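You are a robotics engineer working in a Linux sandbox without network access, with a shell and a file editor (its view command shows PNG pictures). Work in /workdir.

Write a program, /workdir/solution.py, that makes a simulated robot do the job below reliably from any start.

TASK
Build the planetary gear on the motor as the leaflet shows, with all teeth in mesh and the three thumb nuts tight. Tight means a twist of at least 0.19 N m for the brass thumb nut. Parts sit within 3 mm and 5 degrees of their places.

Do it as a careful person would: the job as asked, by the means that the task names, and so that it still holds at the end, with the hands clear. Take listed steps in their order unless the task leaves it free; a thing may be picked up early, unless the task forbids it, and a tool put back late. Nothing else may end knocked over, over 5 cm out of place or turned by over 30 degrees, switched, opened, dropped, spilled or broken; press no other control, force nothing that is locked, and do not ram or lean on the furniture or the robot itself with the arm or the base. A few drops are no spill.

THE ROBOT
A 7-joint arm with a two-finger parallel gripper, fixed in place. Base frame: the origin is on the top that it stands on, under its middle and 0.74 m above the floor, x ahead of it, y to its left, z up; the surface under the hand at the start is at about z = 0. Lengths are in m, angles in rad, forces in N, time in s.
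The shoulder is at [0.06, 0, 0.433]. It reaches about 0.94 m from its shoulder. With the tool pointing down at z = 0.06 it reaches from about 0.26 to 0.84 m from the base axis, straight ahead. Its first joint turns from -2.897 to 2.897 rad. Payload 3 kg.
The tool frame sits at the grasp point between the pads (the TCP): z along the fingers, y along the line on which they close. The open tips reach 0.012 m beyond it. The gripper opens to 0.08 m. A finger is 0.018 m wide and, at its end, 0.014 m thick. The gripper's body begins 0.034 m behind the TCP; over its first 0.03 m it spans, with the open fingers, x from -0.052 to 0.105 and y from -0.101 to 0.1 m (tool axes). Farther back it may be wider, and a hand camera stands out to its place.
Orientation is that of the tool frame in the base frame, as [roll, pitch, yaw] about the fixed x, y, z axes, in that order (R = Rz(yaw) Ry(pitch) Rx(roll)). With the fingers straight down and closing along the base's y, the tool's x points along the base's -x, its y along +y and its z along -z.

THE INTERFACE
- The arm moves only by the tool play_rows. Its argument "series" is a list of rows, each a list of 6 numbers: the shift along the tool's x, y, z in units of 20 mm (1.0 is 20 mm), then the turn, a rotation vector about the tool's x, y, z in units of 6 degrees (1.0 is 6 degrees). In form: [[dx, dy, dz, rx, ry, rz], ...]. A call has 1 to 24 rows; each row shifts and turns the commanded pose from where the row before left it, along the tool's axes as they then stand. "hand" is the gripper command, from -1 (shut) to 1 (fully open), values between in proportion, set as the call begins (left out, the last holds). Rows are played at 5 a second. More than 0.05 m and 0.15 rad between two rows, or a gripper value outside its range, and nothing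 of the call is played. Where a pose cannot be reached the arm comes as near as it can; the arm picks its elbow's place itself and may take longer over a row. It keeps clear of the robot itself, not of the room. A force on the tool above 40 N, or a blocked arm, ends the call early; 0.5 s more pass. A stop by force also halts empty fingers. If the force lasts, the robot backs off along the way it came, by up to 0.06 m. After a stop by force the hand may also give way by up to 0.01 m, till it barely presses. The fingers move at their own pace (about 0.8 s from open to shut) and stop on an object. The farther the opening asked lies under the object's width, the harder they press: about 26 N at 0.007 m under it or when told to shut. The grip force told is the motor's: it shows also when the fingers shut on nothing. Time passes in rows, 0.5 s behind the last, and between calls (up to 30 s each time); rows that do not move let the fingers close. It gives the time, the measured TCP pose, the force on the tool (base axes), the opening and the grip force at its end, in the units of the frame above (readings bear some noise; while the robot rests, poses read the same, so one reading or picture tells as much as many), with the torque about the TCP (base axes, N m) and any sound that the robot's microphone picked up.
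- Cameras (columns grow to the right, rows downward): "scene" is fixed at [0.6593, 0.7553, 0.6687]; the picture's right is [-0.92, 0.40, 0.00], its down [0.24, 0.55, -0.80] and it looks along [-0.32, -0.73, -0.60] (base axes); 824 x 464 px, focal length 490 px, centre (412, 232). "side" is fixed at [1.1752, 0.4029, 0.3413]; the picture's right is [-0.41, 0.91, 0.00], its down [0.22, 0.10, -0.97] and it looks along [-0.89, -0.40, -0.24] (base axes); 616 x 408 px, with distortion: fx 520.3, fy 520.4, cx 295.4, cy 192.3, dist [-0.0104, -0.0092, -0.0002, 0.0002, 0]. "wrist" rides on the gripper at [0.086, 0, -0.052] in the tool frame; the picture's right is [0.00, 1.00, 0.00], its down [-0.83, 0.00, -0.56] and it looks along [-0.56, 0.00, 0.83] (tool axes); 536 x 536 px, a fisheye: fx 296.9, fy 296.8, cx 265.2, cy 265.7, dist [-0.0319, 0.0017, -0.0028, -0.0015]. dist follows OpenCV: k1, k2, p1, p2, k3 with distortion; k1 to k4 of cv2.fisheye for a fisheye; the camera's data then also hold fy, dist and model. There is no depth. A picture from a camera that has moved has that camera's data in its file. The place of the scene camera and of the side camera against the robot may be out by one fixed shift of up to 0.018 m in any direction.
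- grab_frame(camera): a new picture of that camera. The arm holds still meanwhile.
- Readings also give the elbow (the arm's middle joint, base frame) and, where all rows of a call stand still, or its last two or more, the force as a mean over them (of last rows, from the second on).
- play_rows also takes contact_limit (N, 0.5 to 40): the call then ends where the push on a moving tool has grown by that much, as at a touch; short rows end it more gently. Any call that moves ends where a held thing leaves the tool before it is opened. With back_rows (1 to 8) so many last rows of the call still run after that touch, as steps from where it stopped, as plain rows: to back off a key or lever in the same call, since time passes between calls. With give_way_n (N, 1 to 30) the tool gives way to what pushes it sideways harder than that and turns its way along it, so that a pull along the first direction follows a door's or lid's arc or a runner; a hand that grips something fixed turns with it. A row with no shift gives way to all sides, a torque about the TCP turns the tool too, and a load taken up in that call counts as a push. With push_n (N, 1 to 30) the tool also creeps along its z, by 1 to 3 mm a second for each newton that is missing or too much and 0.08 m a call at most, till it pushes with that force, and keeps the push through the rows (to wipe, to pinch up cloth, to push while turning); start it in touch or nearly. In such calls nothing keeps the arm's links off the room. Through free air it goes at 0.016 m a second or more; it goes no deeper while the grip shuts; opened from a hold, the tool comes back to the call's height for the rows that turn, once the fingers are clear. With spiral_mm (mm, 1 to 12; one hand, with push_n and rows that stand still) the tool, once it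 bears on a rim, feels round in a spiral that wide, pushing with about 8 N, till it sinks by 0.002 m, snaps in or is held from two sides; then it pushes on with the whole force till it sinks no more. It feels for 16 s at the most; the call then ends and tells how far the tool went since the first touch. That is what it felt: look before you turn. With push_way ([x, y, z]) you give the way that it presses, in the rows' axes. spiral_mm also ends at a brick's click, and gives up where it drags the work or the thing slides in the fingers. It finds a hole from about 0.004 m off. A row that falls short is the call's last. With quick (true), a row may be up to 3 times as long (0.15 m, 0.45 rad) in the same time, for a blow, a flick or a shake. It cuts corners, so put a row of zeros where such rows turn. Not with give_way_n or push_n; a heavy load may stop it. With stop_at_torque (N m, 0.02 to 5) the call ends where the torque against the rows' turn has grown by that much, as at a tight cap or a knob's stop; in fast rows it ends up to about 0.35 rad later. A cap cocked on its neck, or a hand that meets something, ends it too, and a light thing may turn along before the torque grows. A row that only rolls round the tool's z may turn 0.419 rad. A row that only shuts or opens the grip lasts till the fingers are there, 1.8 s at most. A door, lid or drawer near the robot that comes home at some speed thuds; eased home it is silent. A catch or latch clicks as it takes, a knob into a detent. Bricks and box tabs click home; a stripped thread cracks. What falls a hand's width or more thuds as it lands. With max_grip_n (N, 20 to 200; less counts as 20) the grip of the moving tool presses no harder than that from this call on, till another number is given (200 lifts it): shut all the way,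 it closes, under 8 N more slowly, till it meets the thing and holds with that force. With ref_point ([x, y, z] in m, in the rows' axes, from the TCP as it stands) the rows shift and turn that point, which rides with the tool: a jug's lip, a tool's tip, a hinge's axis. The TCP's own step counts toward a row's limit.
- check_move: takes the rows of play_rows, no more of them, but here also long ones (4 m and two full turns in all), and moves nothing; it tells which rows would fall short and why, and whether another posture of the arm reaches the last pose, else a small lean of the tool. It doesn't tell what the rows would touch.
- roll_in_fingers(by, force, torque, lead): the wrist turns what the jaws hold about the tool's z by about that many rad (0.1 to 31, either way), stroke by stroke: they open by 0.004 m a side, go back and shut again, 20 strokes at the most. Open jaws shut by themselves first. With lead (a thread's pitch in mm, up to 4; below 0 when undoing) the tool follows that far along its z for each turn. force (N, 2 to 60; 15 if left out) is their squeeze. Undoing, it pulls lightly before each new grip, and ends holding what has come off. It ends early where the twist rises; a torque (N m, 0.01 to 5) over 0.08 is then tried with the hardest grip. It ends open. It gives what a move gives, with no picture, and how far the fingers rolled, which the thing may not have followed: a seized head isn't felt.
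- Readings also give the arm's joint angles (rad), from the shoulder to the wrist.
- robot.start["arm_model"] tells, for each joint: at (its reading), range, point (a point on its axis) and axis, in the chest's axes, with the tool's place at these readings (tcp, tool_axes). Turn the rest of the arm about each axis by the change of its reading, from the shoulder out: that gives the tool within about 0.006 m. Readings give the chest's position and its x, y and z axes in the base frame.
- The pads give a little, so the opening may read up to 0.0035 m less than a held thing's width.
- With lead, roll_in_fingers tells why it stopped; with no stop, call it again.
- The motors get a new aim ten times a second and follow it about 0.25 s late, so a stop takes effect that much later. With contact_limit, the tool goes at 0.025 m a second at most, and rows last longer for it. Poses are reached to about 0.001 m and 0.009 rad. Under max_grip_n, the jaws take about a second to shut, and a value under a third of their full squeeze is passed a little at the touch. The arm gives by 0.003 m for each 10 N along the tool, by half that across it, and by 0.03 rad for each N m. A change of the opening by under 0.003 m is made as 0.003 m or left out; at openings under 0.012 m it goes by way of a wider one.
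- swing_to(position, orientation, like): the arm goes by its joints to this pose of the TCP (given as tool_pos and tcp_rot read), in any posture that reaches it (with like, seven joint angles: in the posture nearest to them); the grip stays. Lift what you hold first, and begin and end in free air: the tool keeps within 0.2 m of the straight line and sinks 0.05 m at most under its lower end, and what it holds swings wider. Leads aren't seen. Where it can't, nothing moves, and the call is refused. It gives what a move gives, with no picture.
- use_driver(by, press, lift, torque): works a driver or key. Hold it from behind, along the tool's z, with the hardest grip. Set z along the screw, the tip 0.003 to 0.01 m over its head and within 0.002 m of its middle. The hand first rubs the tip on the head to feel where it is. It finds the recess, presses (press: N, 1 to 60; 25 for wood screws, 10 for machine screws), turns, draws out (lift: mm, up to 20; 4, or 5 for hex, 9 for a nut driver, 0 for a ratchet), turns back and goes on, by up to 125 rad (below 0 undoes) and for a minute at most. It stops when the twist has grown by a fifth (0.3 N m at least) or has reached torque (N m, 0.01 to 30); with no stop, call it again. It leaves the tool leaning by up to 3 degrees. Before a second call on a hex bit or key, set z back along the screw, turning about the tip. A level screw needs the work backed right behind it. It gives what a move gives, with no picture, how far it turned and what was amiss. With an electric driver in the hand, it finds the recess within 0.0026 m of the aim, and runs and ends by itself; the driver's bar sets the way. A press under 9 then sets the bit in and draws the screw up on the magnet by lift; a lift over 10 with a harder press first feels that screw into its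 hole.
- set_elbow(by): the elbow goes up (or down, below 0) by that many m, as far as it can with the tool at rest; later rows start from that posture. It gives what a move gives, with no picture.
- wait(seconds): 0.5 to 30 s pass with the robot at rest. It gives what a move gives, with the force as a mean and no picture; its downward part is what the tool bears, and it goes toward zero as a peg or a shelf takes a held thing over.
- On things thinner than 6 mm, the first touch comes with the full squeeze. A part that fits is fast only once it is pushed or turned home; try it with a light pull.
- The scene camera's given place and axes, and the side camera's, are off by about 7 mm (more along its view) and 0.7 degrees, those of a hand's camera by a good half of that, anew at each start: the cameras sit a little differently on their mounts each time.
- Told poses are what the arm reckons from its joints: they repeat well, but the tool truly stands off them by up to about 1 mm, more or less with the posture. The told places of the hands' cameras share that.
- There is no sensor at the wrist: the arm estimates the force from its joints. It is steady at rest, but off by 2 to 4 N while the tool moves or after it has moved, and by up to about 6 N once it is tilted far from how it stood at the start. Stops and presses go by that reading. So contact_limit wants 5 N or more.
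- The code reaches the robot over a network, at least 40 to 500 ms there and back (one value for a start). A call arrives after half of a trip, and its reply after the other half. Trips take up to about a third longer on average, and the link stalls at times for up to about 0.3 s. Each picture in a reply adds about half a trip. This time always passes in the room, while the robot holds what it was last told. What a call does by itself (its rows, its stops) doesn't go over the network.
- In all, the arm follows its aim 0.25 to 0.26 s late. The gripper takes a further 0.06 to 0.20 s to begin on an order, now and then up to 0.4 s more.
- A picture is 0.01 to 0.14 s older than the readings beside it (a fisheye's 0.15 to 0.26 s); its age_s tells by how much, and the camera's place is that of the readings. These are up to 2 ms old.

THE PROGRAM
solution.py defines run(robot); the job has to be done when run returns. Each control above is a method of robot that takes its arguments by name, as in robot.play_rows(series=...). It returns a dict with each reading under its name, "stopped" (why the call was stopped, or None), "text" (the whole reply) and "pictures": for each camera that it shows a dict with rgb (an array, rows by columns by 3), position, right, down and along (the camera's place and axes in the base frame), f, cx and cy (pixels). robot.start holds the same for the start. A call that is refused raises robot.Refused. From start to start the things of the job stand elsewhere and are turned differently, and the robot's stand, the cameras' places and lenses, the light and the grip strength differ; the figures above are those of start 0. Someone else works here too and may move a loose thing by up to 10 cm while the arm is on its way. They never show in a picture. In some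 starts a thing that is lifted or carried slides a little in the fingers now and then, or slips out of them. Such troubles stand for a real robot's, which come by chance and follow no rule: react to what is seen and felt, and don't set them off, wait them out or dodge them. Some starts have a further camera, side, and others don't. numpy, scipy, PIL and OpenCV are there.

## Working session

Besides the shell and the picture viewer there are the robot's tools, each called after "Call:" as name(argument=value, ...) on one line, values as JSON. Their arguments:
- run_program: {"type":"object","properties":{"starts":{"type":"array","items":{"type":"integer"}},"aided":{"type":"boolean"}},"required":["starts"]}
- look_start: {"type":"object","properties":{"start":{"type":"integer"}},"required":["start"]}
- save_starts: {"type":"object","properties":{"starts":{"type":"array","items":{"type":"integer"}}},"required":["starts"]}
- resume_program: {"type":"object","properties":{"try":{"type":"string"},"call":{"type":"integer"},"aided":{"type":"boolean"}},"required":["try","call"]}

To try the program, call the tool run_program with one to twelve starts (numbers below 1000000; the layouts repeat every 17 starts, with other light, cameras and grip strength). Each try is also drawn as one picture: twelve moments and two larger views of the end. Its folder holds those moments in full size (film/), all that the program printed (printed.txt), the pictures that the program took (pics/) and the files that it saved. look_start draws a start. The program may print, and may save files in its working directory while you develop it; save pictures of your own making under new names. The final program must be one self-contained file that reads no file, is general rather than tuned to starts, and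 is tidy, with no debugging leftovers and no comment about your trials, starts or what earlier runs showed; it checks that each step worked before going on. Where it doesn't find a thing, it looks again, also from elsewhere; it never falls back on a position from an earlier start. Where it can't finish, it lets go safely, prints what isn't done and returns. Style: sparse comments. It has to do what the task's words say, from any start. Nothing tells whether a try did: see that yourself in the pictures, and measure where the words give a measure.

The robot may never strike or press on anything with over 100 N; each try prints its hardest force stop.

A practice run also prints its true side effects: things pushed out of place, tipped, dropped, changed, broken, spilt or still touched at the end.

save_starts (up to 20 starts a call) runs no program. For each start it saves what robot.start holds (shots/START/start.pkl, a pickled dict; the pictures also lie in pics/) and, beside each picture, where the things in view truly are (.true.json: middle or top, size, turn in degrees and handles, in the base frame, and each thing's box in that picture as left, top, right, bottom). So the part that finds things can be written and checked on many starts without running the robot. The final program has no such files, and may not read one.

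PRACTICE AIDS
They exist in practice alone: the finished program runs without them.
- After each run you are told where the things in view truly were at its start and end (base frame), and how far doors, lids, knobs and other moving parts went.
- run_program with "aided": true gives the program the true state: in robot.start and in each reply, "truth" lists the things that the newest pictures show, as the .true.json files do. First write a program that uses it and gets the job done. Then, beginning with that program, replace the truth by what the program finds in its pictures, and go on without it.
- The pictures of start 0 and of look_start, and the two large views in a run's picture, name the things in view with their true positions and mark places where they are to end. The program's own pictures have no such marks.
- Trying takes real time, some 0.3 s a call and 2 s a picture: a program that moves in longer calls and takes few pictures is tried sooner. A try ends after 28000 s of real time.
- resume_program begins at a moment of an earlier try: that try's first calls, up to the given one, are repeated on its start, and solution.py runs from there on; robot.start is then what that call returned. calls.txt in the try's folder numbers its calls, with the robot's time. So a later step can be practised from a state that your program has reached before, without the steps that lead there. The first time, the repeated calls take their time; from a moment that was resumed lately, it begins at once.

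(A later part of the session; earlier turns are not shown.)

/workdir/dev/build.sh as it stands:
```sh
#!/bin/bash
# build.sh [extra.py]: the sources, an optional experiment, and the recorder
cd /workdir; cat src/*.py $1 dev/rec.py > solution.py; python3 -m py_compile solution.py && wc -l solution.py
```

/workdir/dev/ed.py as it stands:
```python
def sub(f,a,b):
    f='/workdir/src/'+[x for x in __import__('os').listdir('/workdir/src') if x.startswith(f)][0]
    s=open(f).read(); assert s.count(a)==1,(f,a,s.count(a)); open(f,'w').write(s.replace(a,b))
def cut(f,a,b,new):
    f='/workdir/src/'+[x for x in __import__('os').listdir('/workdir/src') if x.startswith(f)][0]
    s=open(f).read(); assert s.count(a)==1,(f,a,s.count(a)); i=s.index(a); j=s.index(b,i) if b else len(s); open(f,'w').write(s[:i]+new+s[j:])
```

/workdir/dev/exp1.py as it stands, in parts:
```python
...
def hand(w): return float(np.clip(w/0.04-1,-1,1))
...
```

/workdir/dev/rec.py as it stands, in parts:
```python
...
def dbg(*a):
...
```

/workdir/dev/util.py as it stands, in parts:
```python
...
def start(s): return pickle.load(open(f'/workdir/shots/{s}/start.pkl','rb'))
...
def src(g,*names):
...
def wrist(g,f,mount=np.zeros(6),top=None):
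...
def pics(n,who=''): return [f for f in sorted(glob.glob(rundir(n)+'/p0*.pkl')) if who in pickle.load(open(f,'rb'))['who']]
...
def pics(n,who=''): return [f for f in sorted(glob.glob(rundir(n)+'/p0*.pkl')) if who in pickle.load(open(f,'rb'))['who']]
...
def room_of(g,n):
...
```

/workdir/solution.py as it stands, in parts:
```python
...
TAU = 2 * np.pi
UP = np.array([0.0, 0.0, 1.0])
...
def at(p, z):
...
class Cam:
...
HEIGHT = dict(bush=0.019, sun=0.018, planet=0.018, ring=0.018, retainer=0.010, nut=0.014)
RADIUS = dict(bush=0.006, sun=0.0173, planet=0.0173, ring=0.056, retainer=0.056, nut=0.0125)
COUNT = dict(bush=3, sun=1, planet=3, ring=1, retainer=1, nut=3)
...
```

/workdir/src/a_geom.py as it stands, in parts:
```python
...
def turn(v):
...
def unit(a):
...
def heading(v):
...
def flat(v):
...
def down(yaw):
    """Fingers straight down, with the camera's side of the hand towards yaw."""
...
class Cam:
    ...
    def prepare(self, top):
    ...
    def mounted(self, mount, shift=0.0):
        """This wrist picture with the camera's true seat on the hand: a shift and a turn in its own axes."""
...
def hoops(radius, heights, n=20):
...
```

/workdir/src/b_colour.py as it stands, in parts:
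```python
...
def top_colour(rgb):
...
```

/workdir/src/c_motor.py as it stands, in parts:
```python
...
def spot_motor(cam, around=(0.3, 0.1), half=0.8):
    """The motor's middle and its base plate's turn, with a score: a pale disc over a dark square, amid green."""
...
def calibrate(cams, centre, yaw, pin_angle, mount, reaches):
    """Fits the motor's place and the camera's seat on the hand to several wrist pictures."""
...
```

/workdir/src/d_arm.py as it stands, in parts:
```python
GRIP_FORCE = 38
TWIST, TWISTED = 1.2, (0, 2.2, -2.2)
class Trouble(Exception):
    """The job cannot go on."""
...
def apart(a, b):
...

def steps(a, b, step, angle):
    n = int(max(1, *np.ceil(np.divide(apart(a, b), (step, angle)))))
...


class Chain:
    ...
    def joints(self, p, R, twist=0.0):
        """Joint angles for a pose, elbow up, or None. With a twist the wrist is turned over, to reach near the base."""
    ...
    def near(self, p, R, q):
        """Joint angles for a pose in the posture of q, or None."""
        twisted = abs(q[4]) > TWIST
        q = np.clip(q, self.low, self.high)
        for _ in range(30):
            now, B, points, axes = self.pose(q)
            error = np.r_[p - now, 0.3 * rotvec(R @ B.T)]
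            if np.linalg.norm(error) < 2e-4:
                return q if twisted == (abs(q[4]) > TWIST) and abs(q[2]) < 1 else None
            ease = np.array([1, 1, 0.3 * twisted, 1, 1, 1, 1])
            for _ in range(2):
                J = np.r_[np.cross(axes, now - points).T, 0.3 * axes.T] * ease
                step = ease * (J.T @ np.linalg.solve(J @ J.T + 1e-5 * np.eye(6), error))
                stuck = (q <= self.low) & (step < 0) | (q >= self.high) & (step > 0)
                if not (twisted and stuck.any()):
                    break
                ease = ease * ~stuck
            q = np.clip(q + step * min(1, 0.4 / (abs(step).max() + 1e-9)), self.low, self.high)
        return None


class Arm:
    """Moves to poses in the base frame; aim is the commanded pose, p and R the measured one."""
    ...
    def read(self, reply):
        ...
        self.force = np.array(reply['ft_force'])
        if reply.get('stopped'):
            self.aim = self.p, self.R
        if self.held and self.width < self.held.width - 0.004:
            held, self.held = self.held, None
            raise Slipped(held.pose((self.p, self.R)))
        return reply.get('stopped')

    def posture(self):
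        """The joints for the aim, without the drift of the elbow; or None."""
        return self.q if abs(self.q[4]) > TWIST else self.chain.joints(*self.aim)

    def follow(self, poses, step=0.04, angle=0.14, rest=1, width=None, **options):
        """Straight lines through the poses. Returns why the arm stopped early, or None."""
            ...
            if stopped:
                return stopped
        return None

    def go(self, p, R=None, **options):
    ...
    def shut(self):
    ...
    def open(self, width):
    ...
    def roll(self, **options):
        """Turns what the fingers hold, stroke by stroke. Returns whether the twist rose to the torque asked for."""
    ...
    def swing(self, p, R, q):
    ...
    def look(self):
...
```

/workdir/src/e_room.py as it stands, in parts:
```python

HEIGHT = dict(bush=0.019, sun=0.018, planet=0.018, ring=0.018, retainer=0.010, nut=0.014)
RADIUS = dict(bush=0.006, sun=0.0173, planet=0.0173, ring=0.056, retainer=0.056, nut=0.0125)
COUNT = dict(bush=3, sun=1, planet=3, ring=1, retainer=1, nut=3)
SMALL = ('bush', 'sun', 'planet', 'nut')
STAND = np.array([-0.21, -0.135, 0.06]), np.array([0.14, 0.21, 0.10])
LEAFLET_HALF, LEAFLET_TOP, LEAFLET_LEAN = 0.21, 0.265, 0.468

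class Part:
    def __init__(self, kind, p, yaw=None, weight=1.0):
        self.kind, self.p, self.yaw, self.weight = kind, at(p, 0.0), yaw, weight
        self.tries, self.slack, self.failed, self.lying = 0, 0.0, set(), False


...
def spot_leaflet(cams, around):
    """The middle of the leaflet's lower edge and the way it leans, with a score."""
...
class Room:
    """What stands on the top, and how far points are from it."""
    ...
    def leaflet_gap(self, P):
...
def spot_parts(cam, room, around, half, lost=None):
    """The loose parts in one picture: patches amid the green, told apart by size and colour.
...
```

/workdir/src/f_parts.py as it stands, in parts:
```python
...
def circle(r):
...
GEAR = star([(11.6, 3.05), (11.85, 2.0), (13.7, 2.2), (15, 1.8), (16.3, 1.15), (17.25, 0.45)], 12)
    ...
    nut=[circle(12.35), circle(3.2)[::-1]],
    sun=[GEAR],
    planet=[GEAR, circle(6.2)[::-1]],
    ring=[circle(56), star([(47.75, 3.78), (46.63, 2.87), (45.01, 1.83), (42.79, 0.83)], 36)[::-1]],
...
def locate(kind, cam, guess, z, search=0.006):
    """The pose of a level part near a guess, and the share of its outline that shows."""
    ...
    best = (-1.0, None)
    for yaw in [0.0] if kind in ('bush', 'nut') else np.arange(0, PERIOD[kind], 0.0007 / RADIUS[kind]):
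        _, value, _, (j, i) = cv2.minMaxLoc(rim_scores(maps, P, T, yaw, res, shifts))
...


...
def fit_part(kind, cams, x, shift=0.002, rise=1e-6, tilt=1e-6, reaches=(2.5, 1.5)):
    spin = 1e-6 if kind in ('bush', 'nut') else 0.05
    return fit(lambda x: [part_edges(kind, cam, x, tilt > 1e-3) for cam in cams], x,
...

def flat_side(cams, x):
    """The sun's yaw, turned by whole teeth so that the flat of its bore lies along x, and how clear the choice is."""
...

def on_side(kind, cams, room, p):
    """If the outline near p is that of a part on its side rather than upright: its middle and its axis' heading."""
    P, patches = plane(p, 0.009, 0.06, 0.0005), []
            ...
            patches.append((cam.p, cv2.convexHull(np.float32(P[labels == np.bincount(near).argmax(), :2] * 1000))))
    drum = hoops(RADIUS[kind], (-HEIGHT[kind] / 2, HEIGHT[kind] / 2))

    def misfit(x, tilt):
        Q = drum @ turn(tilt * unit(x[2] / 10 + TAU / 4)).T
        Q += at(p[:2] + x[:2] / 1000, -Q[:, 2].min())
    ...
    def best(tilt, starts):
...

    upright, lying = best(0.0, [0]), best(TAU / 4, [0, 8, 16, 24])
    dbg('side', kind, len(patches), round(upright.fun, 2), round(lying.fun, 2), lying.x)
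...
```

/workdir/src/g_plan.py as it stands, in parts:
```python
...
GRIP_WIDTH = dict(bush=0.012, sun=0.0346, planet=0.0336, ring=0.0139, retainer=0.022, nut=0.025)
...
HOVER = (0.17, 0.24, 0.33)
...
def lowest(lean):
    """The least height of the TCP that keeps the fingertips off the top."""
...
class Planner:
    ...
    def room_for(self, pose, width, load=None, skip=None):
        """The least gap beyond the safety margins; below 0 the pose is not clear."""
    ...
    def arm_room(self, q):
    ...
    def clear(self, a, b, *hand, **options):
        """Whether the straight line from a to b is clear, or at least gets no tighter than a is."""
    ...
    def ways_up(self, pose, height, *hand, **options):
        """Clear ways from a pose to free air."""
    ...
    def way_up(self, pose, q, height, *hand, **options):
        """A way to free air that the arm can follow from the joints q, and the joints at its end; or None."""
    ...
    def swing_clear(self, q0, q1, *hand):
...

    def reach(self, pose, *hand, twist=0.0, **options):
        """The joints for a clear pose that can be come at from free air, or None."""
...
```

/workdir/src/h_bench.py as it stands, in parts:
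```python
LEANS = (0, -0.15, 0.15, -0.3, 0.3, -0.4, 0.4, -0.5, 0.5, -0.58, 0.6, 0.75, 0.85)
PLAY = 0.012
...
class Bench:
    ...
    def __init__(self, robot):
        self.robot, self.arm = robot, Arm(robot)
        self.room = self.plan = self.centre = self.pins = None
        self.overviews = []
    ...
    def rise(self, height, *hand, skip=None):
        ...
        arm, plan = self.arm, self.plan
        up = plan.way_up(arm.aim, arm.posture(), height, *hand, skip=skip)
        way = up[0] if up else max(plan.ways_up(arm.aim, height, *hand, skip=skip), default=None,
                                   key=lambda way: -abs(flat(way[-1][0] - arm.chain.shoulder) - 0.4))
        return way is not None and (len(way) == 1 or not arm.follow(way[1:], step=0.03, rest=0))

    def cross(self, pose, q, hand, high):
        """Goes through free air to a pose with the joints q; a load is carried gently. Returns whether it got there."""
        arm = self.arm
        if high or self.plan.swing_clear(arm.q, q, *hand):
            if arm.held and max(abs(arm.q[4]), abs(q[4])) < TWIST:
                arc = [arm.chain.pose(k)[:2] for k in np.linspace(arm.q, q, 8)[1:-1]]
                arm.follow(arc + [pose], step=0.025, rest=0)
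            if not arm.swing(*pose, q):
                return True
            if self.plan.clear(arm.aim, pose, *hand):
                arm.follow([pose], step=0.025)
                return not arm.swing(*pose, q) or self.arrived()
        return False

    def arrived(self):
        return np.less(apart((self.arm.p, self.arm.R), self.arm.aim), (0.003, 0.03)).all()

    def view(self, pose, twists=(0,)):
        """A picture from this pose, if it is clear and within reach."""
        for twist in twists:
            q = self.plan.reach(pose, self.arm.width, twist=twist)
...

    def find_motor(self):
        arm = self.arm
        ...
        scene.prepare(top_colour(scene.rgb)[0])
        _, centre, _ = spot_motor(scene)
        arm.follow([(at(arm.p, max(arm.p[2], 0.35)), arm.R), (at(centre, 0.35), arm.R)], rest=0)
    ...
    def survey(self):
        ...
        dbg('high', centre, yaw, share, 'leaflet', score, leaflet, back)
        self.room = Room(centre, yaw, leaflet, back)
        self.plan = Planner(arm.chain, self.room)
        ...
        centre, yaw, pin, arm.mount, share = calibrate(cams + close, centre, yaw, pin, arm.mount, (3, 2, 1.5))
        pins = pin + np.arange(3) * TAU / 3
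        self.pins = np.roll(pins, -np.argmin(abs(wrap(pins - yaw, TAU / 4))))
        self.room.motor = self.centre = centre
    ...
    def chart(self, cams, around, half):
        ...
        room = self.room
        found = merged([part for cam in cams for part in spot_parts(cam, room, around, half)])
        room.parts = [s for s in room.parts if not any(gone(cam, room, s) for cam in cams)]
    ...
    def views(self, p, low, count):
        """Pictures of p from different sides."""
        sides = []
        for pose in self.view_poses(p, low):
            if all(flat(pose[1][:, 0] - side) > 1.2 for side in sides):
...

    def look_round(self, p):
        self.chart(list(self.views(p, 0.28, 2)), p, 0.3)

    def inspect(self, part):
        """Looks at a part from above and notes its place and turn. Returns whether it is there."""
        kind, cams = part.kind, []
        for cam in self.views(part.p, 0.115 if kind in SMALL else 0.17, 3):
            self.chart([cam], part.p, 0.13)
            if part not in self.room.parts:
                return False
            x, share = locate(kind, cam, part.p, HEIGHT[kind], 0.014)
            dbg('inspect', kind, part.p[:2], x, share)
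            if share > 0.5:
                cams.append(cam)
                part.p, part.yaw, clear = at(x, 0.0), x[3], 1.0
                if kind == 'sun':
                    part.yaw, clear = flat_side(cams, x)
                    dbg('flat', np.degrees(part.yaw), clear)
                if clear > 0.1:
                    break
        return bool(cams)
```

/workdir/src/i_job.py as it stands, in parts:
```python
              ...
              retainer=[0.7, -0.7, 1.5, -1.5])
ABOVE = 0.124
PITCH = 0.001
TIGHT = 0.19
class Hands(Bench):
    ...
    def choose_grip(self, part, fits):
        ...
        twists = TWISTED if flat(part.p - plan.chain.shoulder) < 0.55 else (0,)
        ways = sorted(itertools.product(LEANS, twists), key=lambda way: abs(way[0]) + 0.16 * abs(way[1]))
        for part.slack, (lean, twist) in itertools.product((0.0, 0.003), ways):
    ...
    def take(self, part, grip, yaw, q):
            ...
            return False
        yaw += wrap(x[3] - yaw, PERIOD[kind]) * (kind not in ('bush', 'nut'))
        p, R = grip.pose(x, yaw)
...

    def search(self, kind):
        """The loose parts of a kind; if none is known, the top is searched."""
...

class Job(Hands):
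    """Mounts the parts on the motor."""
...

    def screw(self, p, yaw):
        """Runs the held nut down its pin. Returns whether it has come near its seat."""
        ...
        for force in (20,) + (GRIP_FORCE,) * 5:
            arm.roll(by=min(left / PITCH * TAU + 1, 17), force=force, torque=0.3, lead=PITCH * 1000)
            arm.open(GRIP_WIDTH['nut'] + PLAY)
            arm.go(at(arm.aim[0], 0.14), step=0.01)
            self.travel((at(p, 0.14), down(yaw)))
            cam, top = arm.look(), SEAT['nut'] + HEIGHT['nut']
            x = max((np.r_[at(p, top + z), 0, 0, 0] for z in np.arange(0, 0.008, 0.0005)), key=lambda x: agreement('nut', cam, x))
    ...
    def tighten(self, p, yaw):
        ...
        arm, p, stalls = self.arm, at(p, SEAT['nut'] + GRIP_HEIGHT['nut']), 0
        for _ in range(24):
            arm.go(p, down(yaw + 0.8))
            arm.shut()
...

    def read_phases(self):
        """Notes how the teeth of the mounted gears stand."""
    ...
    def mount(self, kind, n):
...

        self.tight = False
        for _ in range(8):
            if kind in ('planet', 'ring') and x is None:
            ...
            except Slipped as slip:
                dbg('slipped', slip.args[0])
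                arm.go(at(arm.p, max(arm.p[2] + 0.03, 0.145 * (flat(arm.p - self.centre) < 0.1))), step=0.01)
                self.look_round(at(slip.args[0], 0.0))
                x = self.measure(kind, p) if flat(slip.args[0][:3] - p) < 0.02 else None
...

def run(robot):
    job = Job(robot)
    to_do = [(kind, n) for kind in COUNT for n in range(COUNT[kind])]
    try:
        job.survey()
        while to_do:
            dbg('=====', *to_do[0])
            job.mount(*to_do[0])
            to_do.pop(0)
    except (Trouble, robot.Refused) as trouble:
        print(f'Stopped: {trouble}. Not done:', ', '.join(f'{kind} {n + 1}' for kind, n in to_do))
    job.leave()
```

```bash
cd /workdir/dev; grep -h "^   # motor\|^   # high\|^   # close" ../runs/021_*/log.txt | sed -E 's/\[[^]]*\]//g' | cut -c1-110 | awk '{printf "%s%s", $0, (NR%3?" |":"\n")}' | sed -E 's/([0-9]\.[0-9]{2})[0-9]+/\1/g; s/ +/ /g'; cat > /tmp/e.py <<'E'
from ed import *
# arm
sub('d',"""        if reply.get('stopped'):
            self.aim = self.p, self.R
""","""        stopped = reply.get('stopped') or next((key for key in reply if key.startswith('out of reach')), None)
        if stopped:
            self.aim = self.p, self.R
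""")
sub('d',"        return reply.get('stopped')\n","        return stopped\n")
sub('d',"""def steps(a, b, step, angle):""","""def twisted(q):
    return abs(q[4]) > TWIST


def steps(a, b, step, angle):""")
cut('d',"        twisted = abs(q[4]) > TWIST\n","        for _ in range(30)","        over = twisted(q)\n        q = np.clip(q, self.low, self.high)\n")
sub('d',"twisted == (abs(q[4]) > TWIST) and","over == twisted(q) and")
sub('d',"0.3 * twisted,","0.3 * over,")
sub('d',"not (twisted and stuck.any())","not (over and stuck.any())")
sub('d',"self.q if abs(self.q[4]) > TWIST else","self.q if twisted(self.q) else")
# planner
sub('g',"""    def reach(self, pose, *hand""","""    def stages(self, p, R, *hand):
        \"\"\"Poses high over the top near p, with their joints, where the wrist has room to turn over.\"\"\"
        ahead = heading(p - self.chain.shoulder)
        for yaw, aside, (reach, z) in itertools.product((0, 1.5, -1.5, 3), (0, 0.5, -0.5), ((0.38, 0.28), (0.44, 0.36))):
            pose = at(self.chain.shoulder + reach * unit(ahead + aside), z), turn(yaw * UP) @ R
            q = self.chain.joints(*pose)
            if q is not None and self.room_for(pose, *hand) > 0.03 and self.arm_room(q) > 0:
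                yield pose, q

    def reach(self, pose, *hand""")
cut('h',"        up = plan.way_up(arm.aim, arm.posture(), height","    def view(self","""        up = plan.way_up(arm.aim, arm.posture(), height, *hand, skip=skip)
        if up and not arm.follow(up[0][1:], step=0.03, rest=0):
            return True
        way = min(plan.ways_up(arm.aim, height, *hand, skip=skip), default=None,
                  key=lambda way: abs(flat(way[-1][0] - arm.chain.shoulder) - 0.4))
        return way is not None and not arm.follow(way[1:], step=0.03, rest=0)

    def cross(self, pose, q, hand, high):
        \"\"\"Goes through free air to a pose with the joints q; a load is carried gently. Returns whether it got there.\"\"\"
        arm, plan = self.arm, self.plan
        if twisted(arm.q):
            any(plan.swing_clear(arm.q, k, *hand) and not arm.swing(*stage, k) for stage, k in plan.stages(arm.p, arm.R, *hand))
        if twisted(q) and not twisted(arm.q):
            any(plan.swing_clear(k, q, *hand) and self.travel(stage, k) for stage, k in plan.stages(*pose, *hand))
        plain = not (twisted(arm.q) or twisted(q))
        if not (plain and high or plan.swing_clear(arm.q, q, *hand)):
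            return False
        if plain and arm.held:
            arm.follow([arm.chain.pose(k)[:2] for k in np.linspace(arm.q, q, 8)[1:-1]] + [pose], step=0.025, rest=0)
        return not arm.swing(*pose, q) or plain and self.arrived(pose)

    def arrived(self, pose=None):
        return np.less(apart((self.arm.p, self.arm.R), pose or self.arm.aim), (0.003, 0.03)).all()

""")
sub('h',"self.room = self.plan = self.centre = self.pins = None","self.room = self.plan = self.centre = self.pins = self.lost = None")
sub('h',"spot_parts(cam, room, around, half)","spot_parts(cam, room, around, half, self.lost)")
cut('h',"        sides = []\n","    def look_round","""        cramped = low < 0.2 and flat(p - self.arm.chain.shoulder) < 0.25
        for twists in (TWISTED[:1], TWISTED[1:])[:1 + cramped]:
            sides = []
            for pose in self.view_poses(p, low):
                if len(sides) < count and all(flat(pose[1][:, 0] - side) > 1.2 for side in sides):
                    cam = self.view(pose, twists)
                    if cam:
                        yield cam
                        sides.append(pose[1][:, 0])

""")
cut('h',"    def inspect(self","","""    def inspect(self, part):
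        \"\"\"Looks at a part from above and notes its place and how it lies. Returns whether it is there.\"\"\"
        kind, cams, good, part.tilt = part.kind, [], [], 0.0
        for cam in self.views(part.p, 0.115 if kind in SMALL else 0.17, 3):
            self.chart([cam], part.p, 0.13)
            if part not in self.room.parts:
                return False
            cams.append(cam)
            x, share = locate('collar', cam, part.p, HEIGHT[kind], 0.01) if kind == 'nut' else (None, 0.0)
            dbg('collar', x, share)
            if share > 0.58:
                part.p, part.tilt = at(x, 0.0), np.pi
                break
            x, share = locate(kind, cam, part.p, HEIGHT[kind], 0.014)
            dbg('inspect', kind, part.p[:2], x, share)
            if share > 0.5:
                good.append(cam)
                part.p, part.yaw, clear = at(x, 0.0), x[3], 1.0
                if kind == 'sun':
                    part.yaw, clear = flat_side(good, x)
                    dbg('flat', np.degrees(part.yaw), clear)
                if clear > 0.1 and (share > 0.75 or self.lost != kind) and (self.lost, len(cams)) != ('nut', 1):
                    return True
        lying = kind in SMALL and on_side(kind, cams, self.room, part.p)
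        if lying:
            (part.p, part.yaw), part.tilt = lying, TAU / 4
        return bool(good or part.tilt)
""")
sub('e',"self.tries, self.slack, self.failed, self.lying = 0, 0.0, set(), False","self.tilt, self.slack, self.tries, self.failed = 0.0, 0.0, 0, set()")
sub('e',"retainer=0.010, nut=0.014)","retainer=0.010, nut=0.014, collar=0.004)")
sub('e',"retainer=0.056, nut=0.0125)","retainer=0.056, nut=0.0125, collar=0.0075)")
sub('e',"SMALL = ('bush', 'sun', 'planet', 'nut')\n","SMALL = ('bush', 'sun', 'planet', 'nut')\nROUND = ('bush', 'nut', 'collar')\n")
sub('f',"    sun=[GEAR],\n","    collar=[circle(7.45), circle(3.2)[::-1]],\n    sun=[GEAR],\n")
sub('f',"[0.0] if kind in ('bush', 'nut') else","[0.0] if kind in ROUND else")
sub('f',"spin = 1e-6 if kind in ('bush', 'nut')","spin = 1e-6 if kind in ROUND")
sub('f',"""    drum = hoops(RADIUS[kind], (-HEIGHT[kind] / 2, HEIGHT[kind] / 2))
""","""    body = drum(kind)
""")
sub('f',"Q = drum @ turn","Q = body @ turn")
sub('f',"def on_side(kind","""def drum(kind):
    \"\"\"Points round a small part, from its middle. A nut's collar points down.\"\"\"
    half = HEIGHT[kind] / 2
    if kind == 'nut':
        return np.vstack([hoops(RADIUS[kind], (half, HEIGHT['collar'] - half)), hoops(RADIUS['collar'], [-half])])
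    return hoops(RADIUS[kind], (half, -half))


def on_side(kind""")
sub('f',"its middle and its axis' heading.","its middle and the way its top faces.")
sub('f',"best(0.0, [0]), best(TAU / 4, [0, 8, 16, 24])","best(0.0, [0]), best(TAU / 4, np.arange(0, 60, 8))")
s=open('/workdir/src/i_job.py').read().replace("kind not in ('bush', 'nut')","kind not in ROUND"); open('/workdir/src/i_job.py','w').write(s)
sub('i',"key=lambda way: abs(way[0]) + 0.16 * abs(way[1]))","key=lambda way: (abs(way[1]), abs(way[0])))")
cut('i',"    def search(self, kind)","class Job","""    def tip_up(self, part):
        \"\"\"Gives a fallen part a quarter turn towards upright, or brings it to where there is room for that.\"\"\"
        arm, plan, kind = self.arm, self.plan, part.kind
        lying, width = part.tilt < np.pi, GRIP_WIDTH[kind] + PLAY
        yaws = part.yaw + np.array([0, np.pi][:1 + (kind != 'nut')]) if lying else np.arange(12) * TAU / 12
        for (lean, end), yaw in itertools.product(TIPS, yaws):
            body = drum(kind) @ turn(part.tilt * unit(yaw + TAU / 4)).T
            body += at(part.p, -body[:, 2].min())
            R = down(yaw + np.pi * (lean > end)) @ turn([0, lean, 0])
            p = at(part.p + 0.0045 * lying * unit(yaw) - 0.004 * R[:, 2], max(lowest(lean), lying * RADIUS[kind] + 0.003))
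            load, key = (body - p) @ R, (lean, end, round(yaw / 0.6))
            q = None if key in part.failed else plan.reach((p, R), width, skip=part)
            if q is None:
                continue
            part.failed.add(key)
            dbg('tip', kind, part.p, part.tilt, yaw, lean, end)
            arm.open(width)
            way = plan.way_up((p, R), q, HOVER[0], width, skip=part)[0]
            if self.travel(way[1], q, part) and not arm.follow(way[:1], step=0.004, contact_limit=8):
                arm.shut()
                if abs(arm.width - GRIP_WIDTH[kind] + 0.001) < 0.003:
                    B = down(0) @ turn([0, end, 0])
                    z = max(lowest(end) + 0.0005, -(load @ B[2]).min())
                    arm.held = Held(kind, np.r_[0, 0, HEIGHT[kind], 0, 0, 0], (z * UP - 0.006 * at(B[:, 2], 0), B), arm.width)
                    self.room.parts.remove(part)
                else:
                    arm.open(width)
            arm.go(way[1][0], step=0.01)
            return self.set_down() if arm.held else None
        part.failed.clear()

    def search(self, kind):
        \"\"\"The loose part of a kind that has been tried least; if there is none to hope for, the top is searched.\"\"\"
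        spots = [self.centre + r * unit(a) for r in (0.2, 0.4) for a in np.arange(6) * TAU / 6 + 2.6 * r]
        spots = [p for p in spots if self.room.leaflet_gap(p) > 0.02 and 0.2 < flat(p) < 0.9]
        for p in spots + [None]:
            parts = [s for s in self.room.parts if s.kind == kind or (s.kind, kind) == ('bush', 'nut')]
            part = min(parts, key=lambda s: (s.tries, flat(s.p - self.centre)), default=None)
            if part and (part.tries != 4 or p is None):
                part.kind = kind
                return part
            if p is not None:
                self.lost = kind
                self.look_round(p)
        raise Trouble(f'no {kind} is to be found')

    def fetch(self, kind, fits):
        \"\"\"Takes a part of this kind with a grip that fits its place on the motor.\"\"\"
        for _ in range(16):
            part = self.search(kind)
            part.tries += 1
            if not self.inspect(part):
                self.room.parts = [s for s in self.room.parts if s is not part]
                self.look_round(part.p)
                for s in self.room.parts:
                    s.tries += part.tries * (flat(s.p - part.p) < 0.018)
            elif part.tilt:
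                self.lost = kind
                self.tip_up(part)
            else:
                choice = self.choose_grip(part, fits)
                if choice and self.take(part, *choice[:3]):
                    if choice[3]:
                        return
                    self.set_down()
        raise Trouble(f'no {kind} can be taken')


""")
sub('i',"ABOVE = 0.124\n","TIPS = [(-0.58, 0.85), (0.85, -0.58), (-0.5, 0.85), (0.75, -0.58)] + [(lean, lean) for lean in LEANS]\nABOVE = 0.124\n")
sub('i',"""                dbg('slipped', slip.args[0])
""","""                dbg('slipped', slip.args[0])
                self.lost = kind
""")
sub('i',"""        self.tight = False
        for _ in range(8):""","""        self.tight, self.lost = False, self.lost if self.lost == kind else None
        for _ in range(8):""")
sub('i',"""            arm.roll(by=min(left / PITCH * TAU + 1, 17), force=force, torque=0.3, lead=PITCH * 1000)
            arm.open(GRIP_WIDTH['nut'] + PLAY)
            arm.go(at(arm.aim[0], 0.14), step=0.01)
            self.travel((at(p, 0.14), down(yaw)))
""","""            self.roll(p, yaw, by=min(left / PITCH * TAU + 1, 17), force=force, torque=0.3, lead=PITCH * 1000)
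""")
sub('i',"""    def screw(self, p, yaw):""","""    def roll(self, p, yaw, **options):
        \"\"\"Turns the nut in the fingers and leaves the hand over it. Returns whether the twist rose as asked.\"\"\"
        arm = self.arm
        rose = arm.roll(**options)
        arm.open(GRIP_WIDTH['nut'] + PLAY)
        arm.go(at(arm.aim[0], 0.14), step=0.01)
        if not self.travel((at(p, 0.14), down(yaw))):
            raise Trouble('the hand does not get back over the nut')
        return rose

    def screw(self, p, yaw):""")
cut('i',"        for _ in range(24):\n","    def read_phases","""        for _ in range(30):
            arm.go(p, down(yaw + 0.8), step=0.01)
            arm.shut()
            widths, strokes = [], np.interp(arm.grip, (21, 32), (11, 4))
            for a in (0.4, 0.0, -0.4, -0.8):
                arm.go(p, down(yaw + a), angle=0.41 if stalls % 3 == 2 else 0.07, rest=0)
                widths.append(arm.width)
            # Once the nut stands, the pads ride over its corners.
            stalls = stalls + 1 if np.ptp(widths) > 0.00015 else max(stalls - 1, 0)
            dbg('stroke', np.array(widths) * 1000, stalls)
            arm.open(GRIP_WIDTH['nut'] + PLAY)
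            if stalls >= strokes:
                arm.go(p, down(yaw))
                if self.roll(p, yaw, by=2.0, force=GRIP_FORCE, torque=TIGHT + 0.01):
                    return True
        return False

""")
cut('i',"def run(robot)","","""def run(robot):
    job = Job(robot)
    to_do = [(kind, n) for kind in COUNT for n in range(COUNT[kind])]
    for step in [None] + to_do:
        try:
            dbg('=====', *(step or ()))
            job.mount(*step) if step else job.survey()
            to_do = [other for other in to_do if other != step]
        except (Trouble, robot.Refused) as trouble:
            print(f'Trouble: {trouble}.')
            if not step or step[0] != 'nut' or job.arm.held:
                break
    job.leave()
    if to_do:
        print('Not done:', ', '.join(f'{kind} {n + 1}' for kind, n in to_do))
""")
E
PYTHONPATH=. python3 /tmp/e.py && python3 names.py; grep -h "# stroke" ../runs/021_start{37,38,40,42,0}/log.txt | cut -c13-50 | tr '\n' '|' | sed 's/ \+/ /g; s/2\([34]\)\./\1/g' | cut -c1-1500
```

```text
 # motor 0.71 0.78 | # high 0.78 0.70 leaflet 0.79 5.55 | # close 7 45.10 0.76
 # motor 0.75 0.78 | # high 0.78 0.66 leaflet 0.52 2.43 | # close 7 44.98 0.74
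 # motor 0.75 0.78 | # high 0.78 0.63 leaflet 0.55 2.25 | # close 7 45.06 0.73
 # motor 0.77 0.78 | # high 0.78 0.58 leaflet 0.49 2.48 | # close 7 45.05 0.71
 # motor 0.67 0.78 | # high 0.78 0.56 leaflet 0.80 5.34 | # close 7 45.05 0.72
 # motor 0.68 0.78 | # high 0.78 0.69 leaflet 0.80 2.40 | # close 7 45.04 0.77
undefined set()
unused {'hit'}
[41 41 41 41 41] 0|[41 41 41 41 41] 0|[41 41 41 37 41] 1|[41 37 37 41 41] 2|[37 37 37 37 37] 0|[37 37 37 37 37] 0|[37 37 37 41 37] 1|[37 41 41 37 37] 2|[37 37 37 37 37] 0|[37 37 37 37 37] 0|[37 37 37 41 37] 1|[37 41 41 37 37] 2|[41 41 41 41 41] 0|[41 41 41 41 41] 0|[41 41 41 37 41] 1|[41 37 35 39 41] 2|[41 39 37 39 41] 1|[41 37 35 39 41] 2|[35 35 35 35 35] 0|[35 35 35 35 35] 0|[35 35 35 41 37] 1|[37 37 41 41 37] 2|[35 37 41 41 37] 3|[37 37 37 37 37] 0|[37 37 37 37 37] 0|[38 38 37 37 37] 0|[37 41 41 37 37] 1|[37 41 39 37 37] 2|[41 41 41 41 41] 0|[41 41 41 41 41] 0|[41 41 41 37 41] 1|[41 38 37 38 41] 2|[41 41 41 41 41] 0|[41 41 41 41 41] 0|[41 41 41 37 41] 1|[41 41 37 37 41] 2|[41 44 44 38 41] 1|[41 44 44 38 41] 2|[41 44 44 38 41] 3|[41 44 41 38 41] 4|[41 44 41 38 41] 5|[41 44 41 38 44] 6|[41 44 41 38 41] 7|[41 44 41 38 41] 8|[38 38 38 38 38] 0|[38 38 38 38 38] 0|[38 38 38 44 44] 1|[44 38 38 44 44] 2|[44 38 41 44 44] 3|[41 38 41 44 44] 4|[41 38 41 44 41] 5|[41 38 44 44 44] 6|[41 38 41 44 41] 7|[41 38 41 44 41] 8|[44 44 44 44 44] 8|[41 44 41 38 41] 1|[41 44 41 38 41] 2|[41 44 41 38 44] 3|[41 44 41 38 41] 4|[44 44 41 38 44] 5|[44 44 41 38 44] 6|[44 44 41 38 44] 7|[44 44 38 38 44] 8|[38 38 38 38 38] 0|[38 38 38 38 38] 0|[38 38 38 41 41] 1|[41 38 38 41 41] 2|[41 38 41 45 41] 3|[41 38 41 45 41] 4|[38 38 41 45 41] 5|[38 38 41 45 41] 6|
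```

```bash
cd /workdir/dev; cat > /tmp/e.py <<'E'
from ed import *
cut('h',"    def find_motor(self):","        self.room = Room(","""    def pictures_over(self, p):
        \"\"\"Pictures from high over p, with the hand turned four ways.\"\"\"
        arm, cams = self.arm, []
        arm.follow([(at(arm.p, max(arm.p[2], 0.35)), arm.R), (at(p, 0.35), arm.R)], rest=0)
        for yaw in np.radians([90, 180, 270, 360]):
            pose = at(p, 0.35), down(heading(p - arm.chain.shoulder) + yaw)
            q = arm.chain.joints(*pose)
            if q is not None and not (arm.swing(*pose, q) or arm.follow([])):
                cams.append(arm.look())
        for cam in cams:
            cam.prepare(arm.top)
        return cams

    def find_motor(self):
        \"\"\"Pictures from over the motor, and its place and turn.\"\"\"
        scene = Cam(self.robot.start['pictures']['scene'])
        scene.prepare(top_colour(scene.rgb)[0])
        p = spot_motor(scene)[1]
        for elsewhere in 0.5 * unit([0, 0.9, -0.9, 0.45, -0.45]):
            cams = self.pictures_over(p)
            score, centre, yaw = max((spot_motor(cam, p, 0.35) for cam in cams), key=lambda found: found[0], default=(0, p, 0))
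            dbg('motor', score, centre, yaw)
            if score > 0.45 and flat(centre - p) < 0.1:
                return cams, centre, yaw
            p = centre if score > 0.45 else elsewhere
        raise Trouble('the motor is not to be found')

    def find_leaflet(self, cams, centre):
        for side in (1, -1, None):
            score, leaflet, back = spot_leaflet([cam.mounted(self.arm.mount) for cam in cams], centre)
            dbg('high', centre, np.pi / 4, 0.0, 'leaflet', score, leaflet, back)
            if score > 0.25:
                return leaflet, back
            if side:
                cams = cams + self.pictures_over(centre + 0.15 * unit(heading(centre) + side * TAU / 4))
        raise Trouble('the leaflet is not to be found')

    def survey(self):
        \"\"\"Finds the motor, its pins, the leaflet and the loose parts, and how the camera sits on the hand.\"\"\"
        arm = self.arm
        cams, centre, yaw = self.find_motor()
        centre, yaw, _, arm.mount, _ = calibrate(cams, centre, yaw, None, arm.mount, (8, 5, 3, 2))
""")
sub('h',"self.room = Room(centre, yaw, leaflet, back)","self.room = Room(centre, yaw, *self.find_leaflet(cams, centre))")
sub('h',"""        pins = pin + np.arange(3) * TAU / 3
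""","""        if share < 0.45 or len(close) < 3:
            raise Trouble('the motor cannot be measured')
        pins = pin + np.arange(3) * TAU / 3
""")
E
PYTHONPATH=. python3 /tmp/e.py && python3 names.py; cat > t8.py <<'E'
import sys,time; sys.path.insert(0,'/workdir/dev')
from util import *
g={'dbg':lambda *a:None}; src(g)
for d in sorted(glob.glob('/workdir/runs/01[89]_*')):
    run=d.split('/')[-1].replace('_start','_'); room,_,_=room_of(g,run); t=time.time()
    r=[g['spot_motor'](wrist(g,f),room.motor+[0.02,0.02,0],0.35) for f in pics(run,'find_motor')]
    print(run,[(round(float(s),2),round(1000*float(g['flat'](c-room.motor)))) for s,c,y in r],round(time.time()-t,1))
E
python3 t8.py
cat > e5.py <<'E'


def run(robot):
    job = Job(robot); job.survey(); arm = job.arm
    for kind, n in (('bush', 1), ('nut', 1), ('nut', 2), ('planet', 1)):
        try:
            dbg('=====', kind, n); job.lost = None
            part = max((s for s in job.room.parts if s.kind == kind), key=lambda s: -abs(flat(s.p) - 0.5))
            job.inspect(part); part.tilt = np.pi
            job.tip_up(part); p = job.room.parts.pop().p
            job.lost = kind; job.look_round(p)
            if n == 2:
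                part = min(job.room.parts, key=lambda s: flat(s.p - p)); job.inspect(part); part.yaw += np.pi
                job.tip_up(part); p = job.room.parts.pop().p; job.look_round(p)
            for s in job.room.parts: s.tries = 0 if flat(s.p - p) < 0.04 else 9
            job.search = lambda kind: min(job.room.parts, key=lambda s: (s.tries > 8, flat(s.p - arm.p)))
            job.fetch(kind, lambda grip: True)
            dbg('FETCHED', job.check_hold())
            job.set_down()
        except (Slipped, Trouble) as e:
            dbg('slipped', repr(e)); arm.go(at(arm.p, arm.p[2] + 0.03)); job.look_round(at(arm.p, 0))
    job.leave()
E
./build.sh dev/e5.py
```

```text
undefined set()
unused {'hit'}
018_0 [(0.72, 8), (0.74, 8), (0.74, 8), (0.72, 8)] 2.1
018_1 [(0.66, 9), (0.69, 6), (0.76, 421), (0.69, 434)] 2.3
018_12 [(0.66, 8), (0.71, 0), (0.69, 4), (0.66, 9)] 2.6
018_14 [(0.7, 4), (0.72, 4), (0.71, 6), (0.69, 4)] 2.6
018_16 [(0.68, 9), (0.68, 4), (0.64, 8), (0.67, 6)] 2.5
018_2 [(0.69, 9), (0.7, 6), (0.78, 464), (0.72, 6)] 2.3
018_3 [(0.7, 4), (0.69, 4), (0.7, 4), (0.74, 4)] 2.5
018_6 [(0.69, 4), (0.72, 0), (0.75, 421), (0.74, 429)] 2.3
019_0 [(0.72, 8), (0.74, 8), (0.74, 6), (0.71, 8)] 2.6
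019_35 [(0.72, 4), (0.72, 8), (0.72, 8), (0.72, 8)] 3.0
019_36 [(0.71, 6), (0.73, 4), (0.75, 464), (0.74, 6)] 2.8
019_37 [(0.7, 8), (0.69, 4), (0.69, 8), (0.7, 8)] 3.0
019_38 [(0.68, 4), (0.72, 4), (0.7, 4), (0.68, 0)] 2.6
019_40 [(0.7, 4), (0.74, 4), (0.76, 416), (0.72, 4)] 2.6
019_42 [(0.57, 6), (0.67, 6), (0.61, 9), (0.65, 4)] 2.7
019_47 [(0.69, 6), (0.65, 4), (0.6, 9), (0.65, 6)] 2.3
1680 solution.py
```

```bash
cd /workdir/dev; cat > /tmp/e.py <<'E'
from ed import *
cut('h',"            score, centre, yaw = max((spot_motor(cam, p, 0.35)","        raise Trouble('the motor is not","""            score, centre, yaw = max((spot_motor(cam, p, 0.25) for cam in cams), key=lambda found: found[0], default=(0, p, 0))
            if score > 0.4 and flat(centre - p) > 0.1:
                cams = self.pictures_over(centre)
            if score > 0.4 and cams:
                centre, yaw, _, mount, share = calibrate(cams, centre, yaw, None, self.arm.mount, (8, 5, 3, 2))
                dbg('motor', score, centre, yaw, share)
                if share > 0.35:
                    self.arm.mount = mount
                    return cams, centre, yaw
            p = elsewhere
""")
sub('h',"""        centre, yaw, _, arm.mount, _ = calibrate(cams, centre, yaw, None, arm.mount, (8, 5, 3, 2))
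""","")
sub('h','"""Pictures from over the motor, and its place and turn."""','"""Pictures from over the motor, and its place and turn. Its outline also tells how the camera sits on the hand."""')
sub('h',"the leaflet and the loose parts, and how the camera sits on the hand.","the leaflet and the loose parts.")
E
PYTHONPATH=. python3 /tmp/e.py && python3 names.py; grep -n "hit" ../src/*.py; ./build.sh dev/e5.py
```

```text
undefined set()
unused set()
1684 solution.py
```

Call:
run_program(starts=[37,40,29,47], aided=true)

```text
start 37: the program ran to its end; ended at 864 s after 388 calls; force stops 0; side effects: none; picture: runs/023_start37/film.png
truly, at the start (base frame, m): sun gear middle [0.256, 0.565, 0.009], turned 99.0 degrees; ring gear middle [0.095, 0.267, 0.009], turned 41.0 degrees; retainer middle [0.217, 0.097, 0.005], turned -168.0 degrees; brass bush middle [0.378, 0.701, 0.01], turned -178.0 degrees; planet gear middle [0.259, 0.781, 0.009], turned -148.0 degrees; brass bush middle [0.468, 0.559, 0.01], turned -22.0 degrees; planet gear middle [0.432, 0.72, 0.009], turned -160.0 degrees; brass bush middle [0.318, 0.365, 0.01], turned -115.0 degrees; planet gear middle [0.551, 0.637, 0.009], turned 88.0 degrees; brass thumb nut middle [0.352, 0.653, 0.007], turned 56.0 degrees; brass thumb nut middle [0.553, 0.416, 0.007], turned 160.0 degrees; brass thumb nut middle [0.46, 0.493, 0.007], turned -36.0 degrees; leaflet middle [-0.083, 0.561, 0.133], turned 49.0 degrees
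truly, at the end (base frame, m): sun gear middle [0.256, 0.565, 0.009], turned 99.0 degrees; ring gear middle [0.095, 0.267, 0.009], turned 41.0 degrees; retainer middle [0.217, 0.097, 0.005], turned -168.0 degrees; brass bush middle [0.378, 0.701, 0.01], turned -178.0 degrees; planet gear middle [0.45, 0.266, 0.009], turned 122.0 degrees; brass bush middle [0.468, 0.559, 0.01], turned -22.0 degrees; planet gear middle [0.432, 0.72, 0.009], turned -160.0 degrees; brass bush middle [0.37, 0.286, 0.01], turned -31.0 degrees; planet gear middle [0.551, 0.637, 0.009], turned 88.0 degrees; brass thumb nut middle [0.352, 0.653, 0.007], turned 56.0 degrees; brass thumb nut middle [0.553, 0.416, 0.007], turned 160.0 degrees; brass thumb nut middle [0.451, 0.366, 0.007], turned -66.0 degrees

start 40: the program ran to its end; ended at 504 s after 275 calls; force stops 0; side effects: none; picture: runs/023_start40/film.png
truly, at the start (base frame, m): sun gear middle [0.468, 0.353, 0.009], turned 66.0 degrees; ring gear middle [0.243, 0.139, 0.009], turned 41.0 degrees; retainer middle [0.286, -0.057, 0.005], turned -36.0 degrees; brass bush middle [0.48, 0.585, 0.01], turned 93.0 degrees; planet gear middle [0.758, 0.349, 0.009], turned 41.0 degrees; brass bush middle [0.419, 0.095, 0.01], turned 2.0 degrees; planet gear middle [0.485, 0.209, 0.009], turned -96.0 degrees; brass bush middle [0.369, 0.436, 0.01], turned -161.0 degrees; planet gear middle [0.552, 0.299, 0.009], turned -170.0 degrees; brass thumb nut middle [0.177, 0.213, 0.007], turned -56.0 degrees; brass thumb nut middle [0.465, 0.444, 0.007], turned 130.0 degrees; brass thumb nut middle [0.556, 0.507, 0.007], turned -179.0 degrees; leaflet middle [0.177, 0.452, 0.133], turned 52.0 degrees
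truly, at the end (base frame, m): sun gear middle [0.468, 0.353, 0.009], turned 66.0 degrees; ring gear middle [0.243, 0.139, 0.009], turned 41.0 degrees; retainer middle [0.286, -0.057, 0.005], turned -36.0 degrees; brass bush middle [0.48, 0.585, 0.01], turned 93.0 degrees; planet gear middle [0.758, 0.349, 0.009], turned 41.0 degrees; brass bush middle [0.451, 0.086, 0.01], turned 43.0 degrees; planet gear middle [0.53, 0.145, 0.009], turned -34.0 degrees; brass bush middle [0.369, 0.436, 0.01], turned -161.0 degrees; planet gear middle [0.552, 0.299, 0.009], turned -170.0 degrees; brass thumb nut middle [0.177, 0.213, 0.007], turned -56.0 degrees; brass thumb nut middle [0.571, 0.055, 0.007], turned 43.0 degrees; brass thumb nut middle [0.556, 0.507, 0.007], turned -179.0 degrees

start 29: the program ran to its end; ended at 356 s after 177 calls; force stops 0; side effects: none; picture: runs/023_start29/film.png
truly, at the start (base frame, m): sun gear middle [0.157, 0.572, 0.009], turned -158.0 degrees; ring gear middle [0.389, 0.44, 0.009], turned -69.0 degrees; retainer middle [0.307, 0.214, 0.005], turned 162.0 degrees; brass bush middle [0.218, 0.593, 0.01], turned 38.0 degrees; planet gear middle [0.341, 0.747, 0.009], turned 169.0 degrees; brass bush middle [0.054, 0.483, 0.01], turned 142.0 degrees; planet gear middle [0.027, 0.576, 0.009], turned -12.0 degrees; brass bush middle [0.083, 0.598, 0.01], turned 148.0 degrees; planet gear middle [0.083, 0.775, 0.009], turned 43.0 degrees; brass thumb nut middle [0.366, 0.566, 0.007], turned 76.0 degrees; brass thumb nut middle [0.189, 0.705, 0.007], turned 109.0 degrees; brass thumb nut middle [0.176, 0.758, 0.007], turned 11.0 degrees; leaflet middle [-0.14, 0.442, 0.133], turned 87.0 degrees
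truly, at the end (base frame, m): sun gear middle [0.157, 0.572, 0.009], turned -158.0 degrees; ring gear middle [0.389, 0.44, 0.009], turned -69.0 degrees; retainer middle [0.307, 0.214, 0.005], turned 162.0 degrees; brass bush middle [0.218, 0.593, 0.01], turned 38.0 degrees; planet gear middle [0.341, 0.747, 0.009], turned 169.0 degrees; brass bush middle [0.396, 0.31, 0.01], turned 143.0 degrees; planet gear middle [0.027, 0.576, 0.009], turned -12.0 degrees; brass bush middle [0.083, 0.598, 0.01], turned 148.0 degrees; planet gear middle [0.083, 0.775, 0.009], turned 43.0 degrees; brass thumb nut middle [0.472, 0.388, 0.007], turned 30.0 degrees; brass thumb nut middle [0.189, 0.705, 0.007], turned 109.0 degrees; brass thumb nut middle [0.176, 0.758, 0.007], turned 11.0 degrees
EXC TypeError("unsupported operand type(s) for +=: 'NoneType' and 'float'")

start 47: the program ran to its end; ended at 796 s after 381 calls; force stops 0; side effects: none; picture: runs/023_start47/film.png
truly, at the start (base frame, m): sun gear middle [0.407, 0.613, 0.009], turned 19.0 degrees; ring gear middle [0.191, 0.314, 0.009], turned -145.0 degrees; retainer middle [-0.068, 0.428, 0.005], turned -103.0 degrees; brass bush middle [0.322, 0.59, 0.01], turned -28.0 degrees; planet gear middle [0.04, 0.37, 0.009], turned -106.0 degrees; brass bush middle [0.255, 0.483, 0.01], turned 134.0 degrees; planet gear middle [0.106, 0.636, 0.009], turned -44.0 degrees; brass bush middle [0.225, 0.553, 0.01], turned 171.0 degrees; planet gear middle [0.274, 0.528, 0.009], turned -100.0 degrees; brass thumb nut middle [0.25, 0.684, 0.007], turned 105.0 degrees; brass thumb nut middle [0.252, 0.758, 0.007], turned -11.0 degrees; brass thumb nut middle [0.472, 0.496, 0.007], turned 127.0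 degrees; leaflet middle [-0.083, 0.726, 0.133], turned 48.0 degrees
truly, at the end (base frame, m): sun gear middle [0.407, 0.613, 0.009], turned 19.0 degrees; ring gear middle [0.191, 0.314, 0.009], turned -145.0 degrees; retainer middle [-0.068, 0.428, 0.005], turned -103.0 degrees; brass bush middle [0.322, 0.59, 0.01], turned -28.0 degrees; planet gear middle [0.04, 0.37, 0.009], turned -106.0 degrees; brass bush middle [0.288, 0.417, 0.01], turned 123.0 degrees; planet gear middle [0.106, 0.636, 0.009], turned -44.0 degrees; brass bush middle [0.225, 0.553, 0.01], turned 171.0 degrees; planet gear middle [0.328, 0.336, 0.009], turned -113.0 degrees; brass thumb nut middle [0.25, 0.684, 0.007], turned 105.0 degrees; brass thumb nut middle [0.252, 0.758, 0.007], turned -11.0 degrees; brass thumb nut middle [0.368, 0.437, 0.007], turned 91.0 degrees
```

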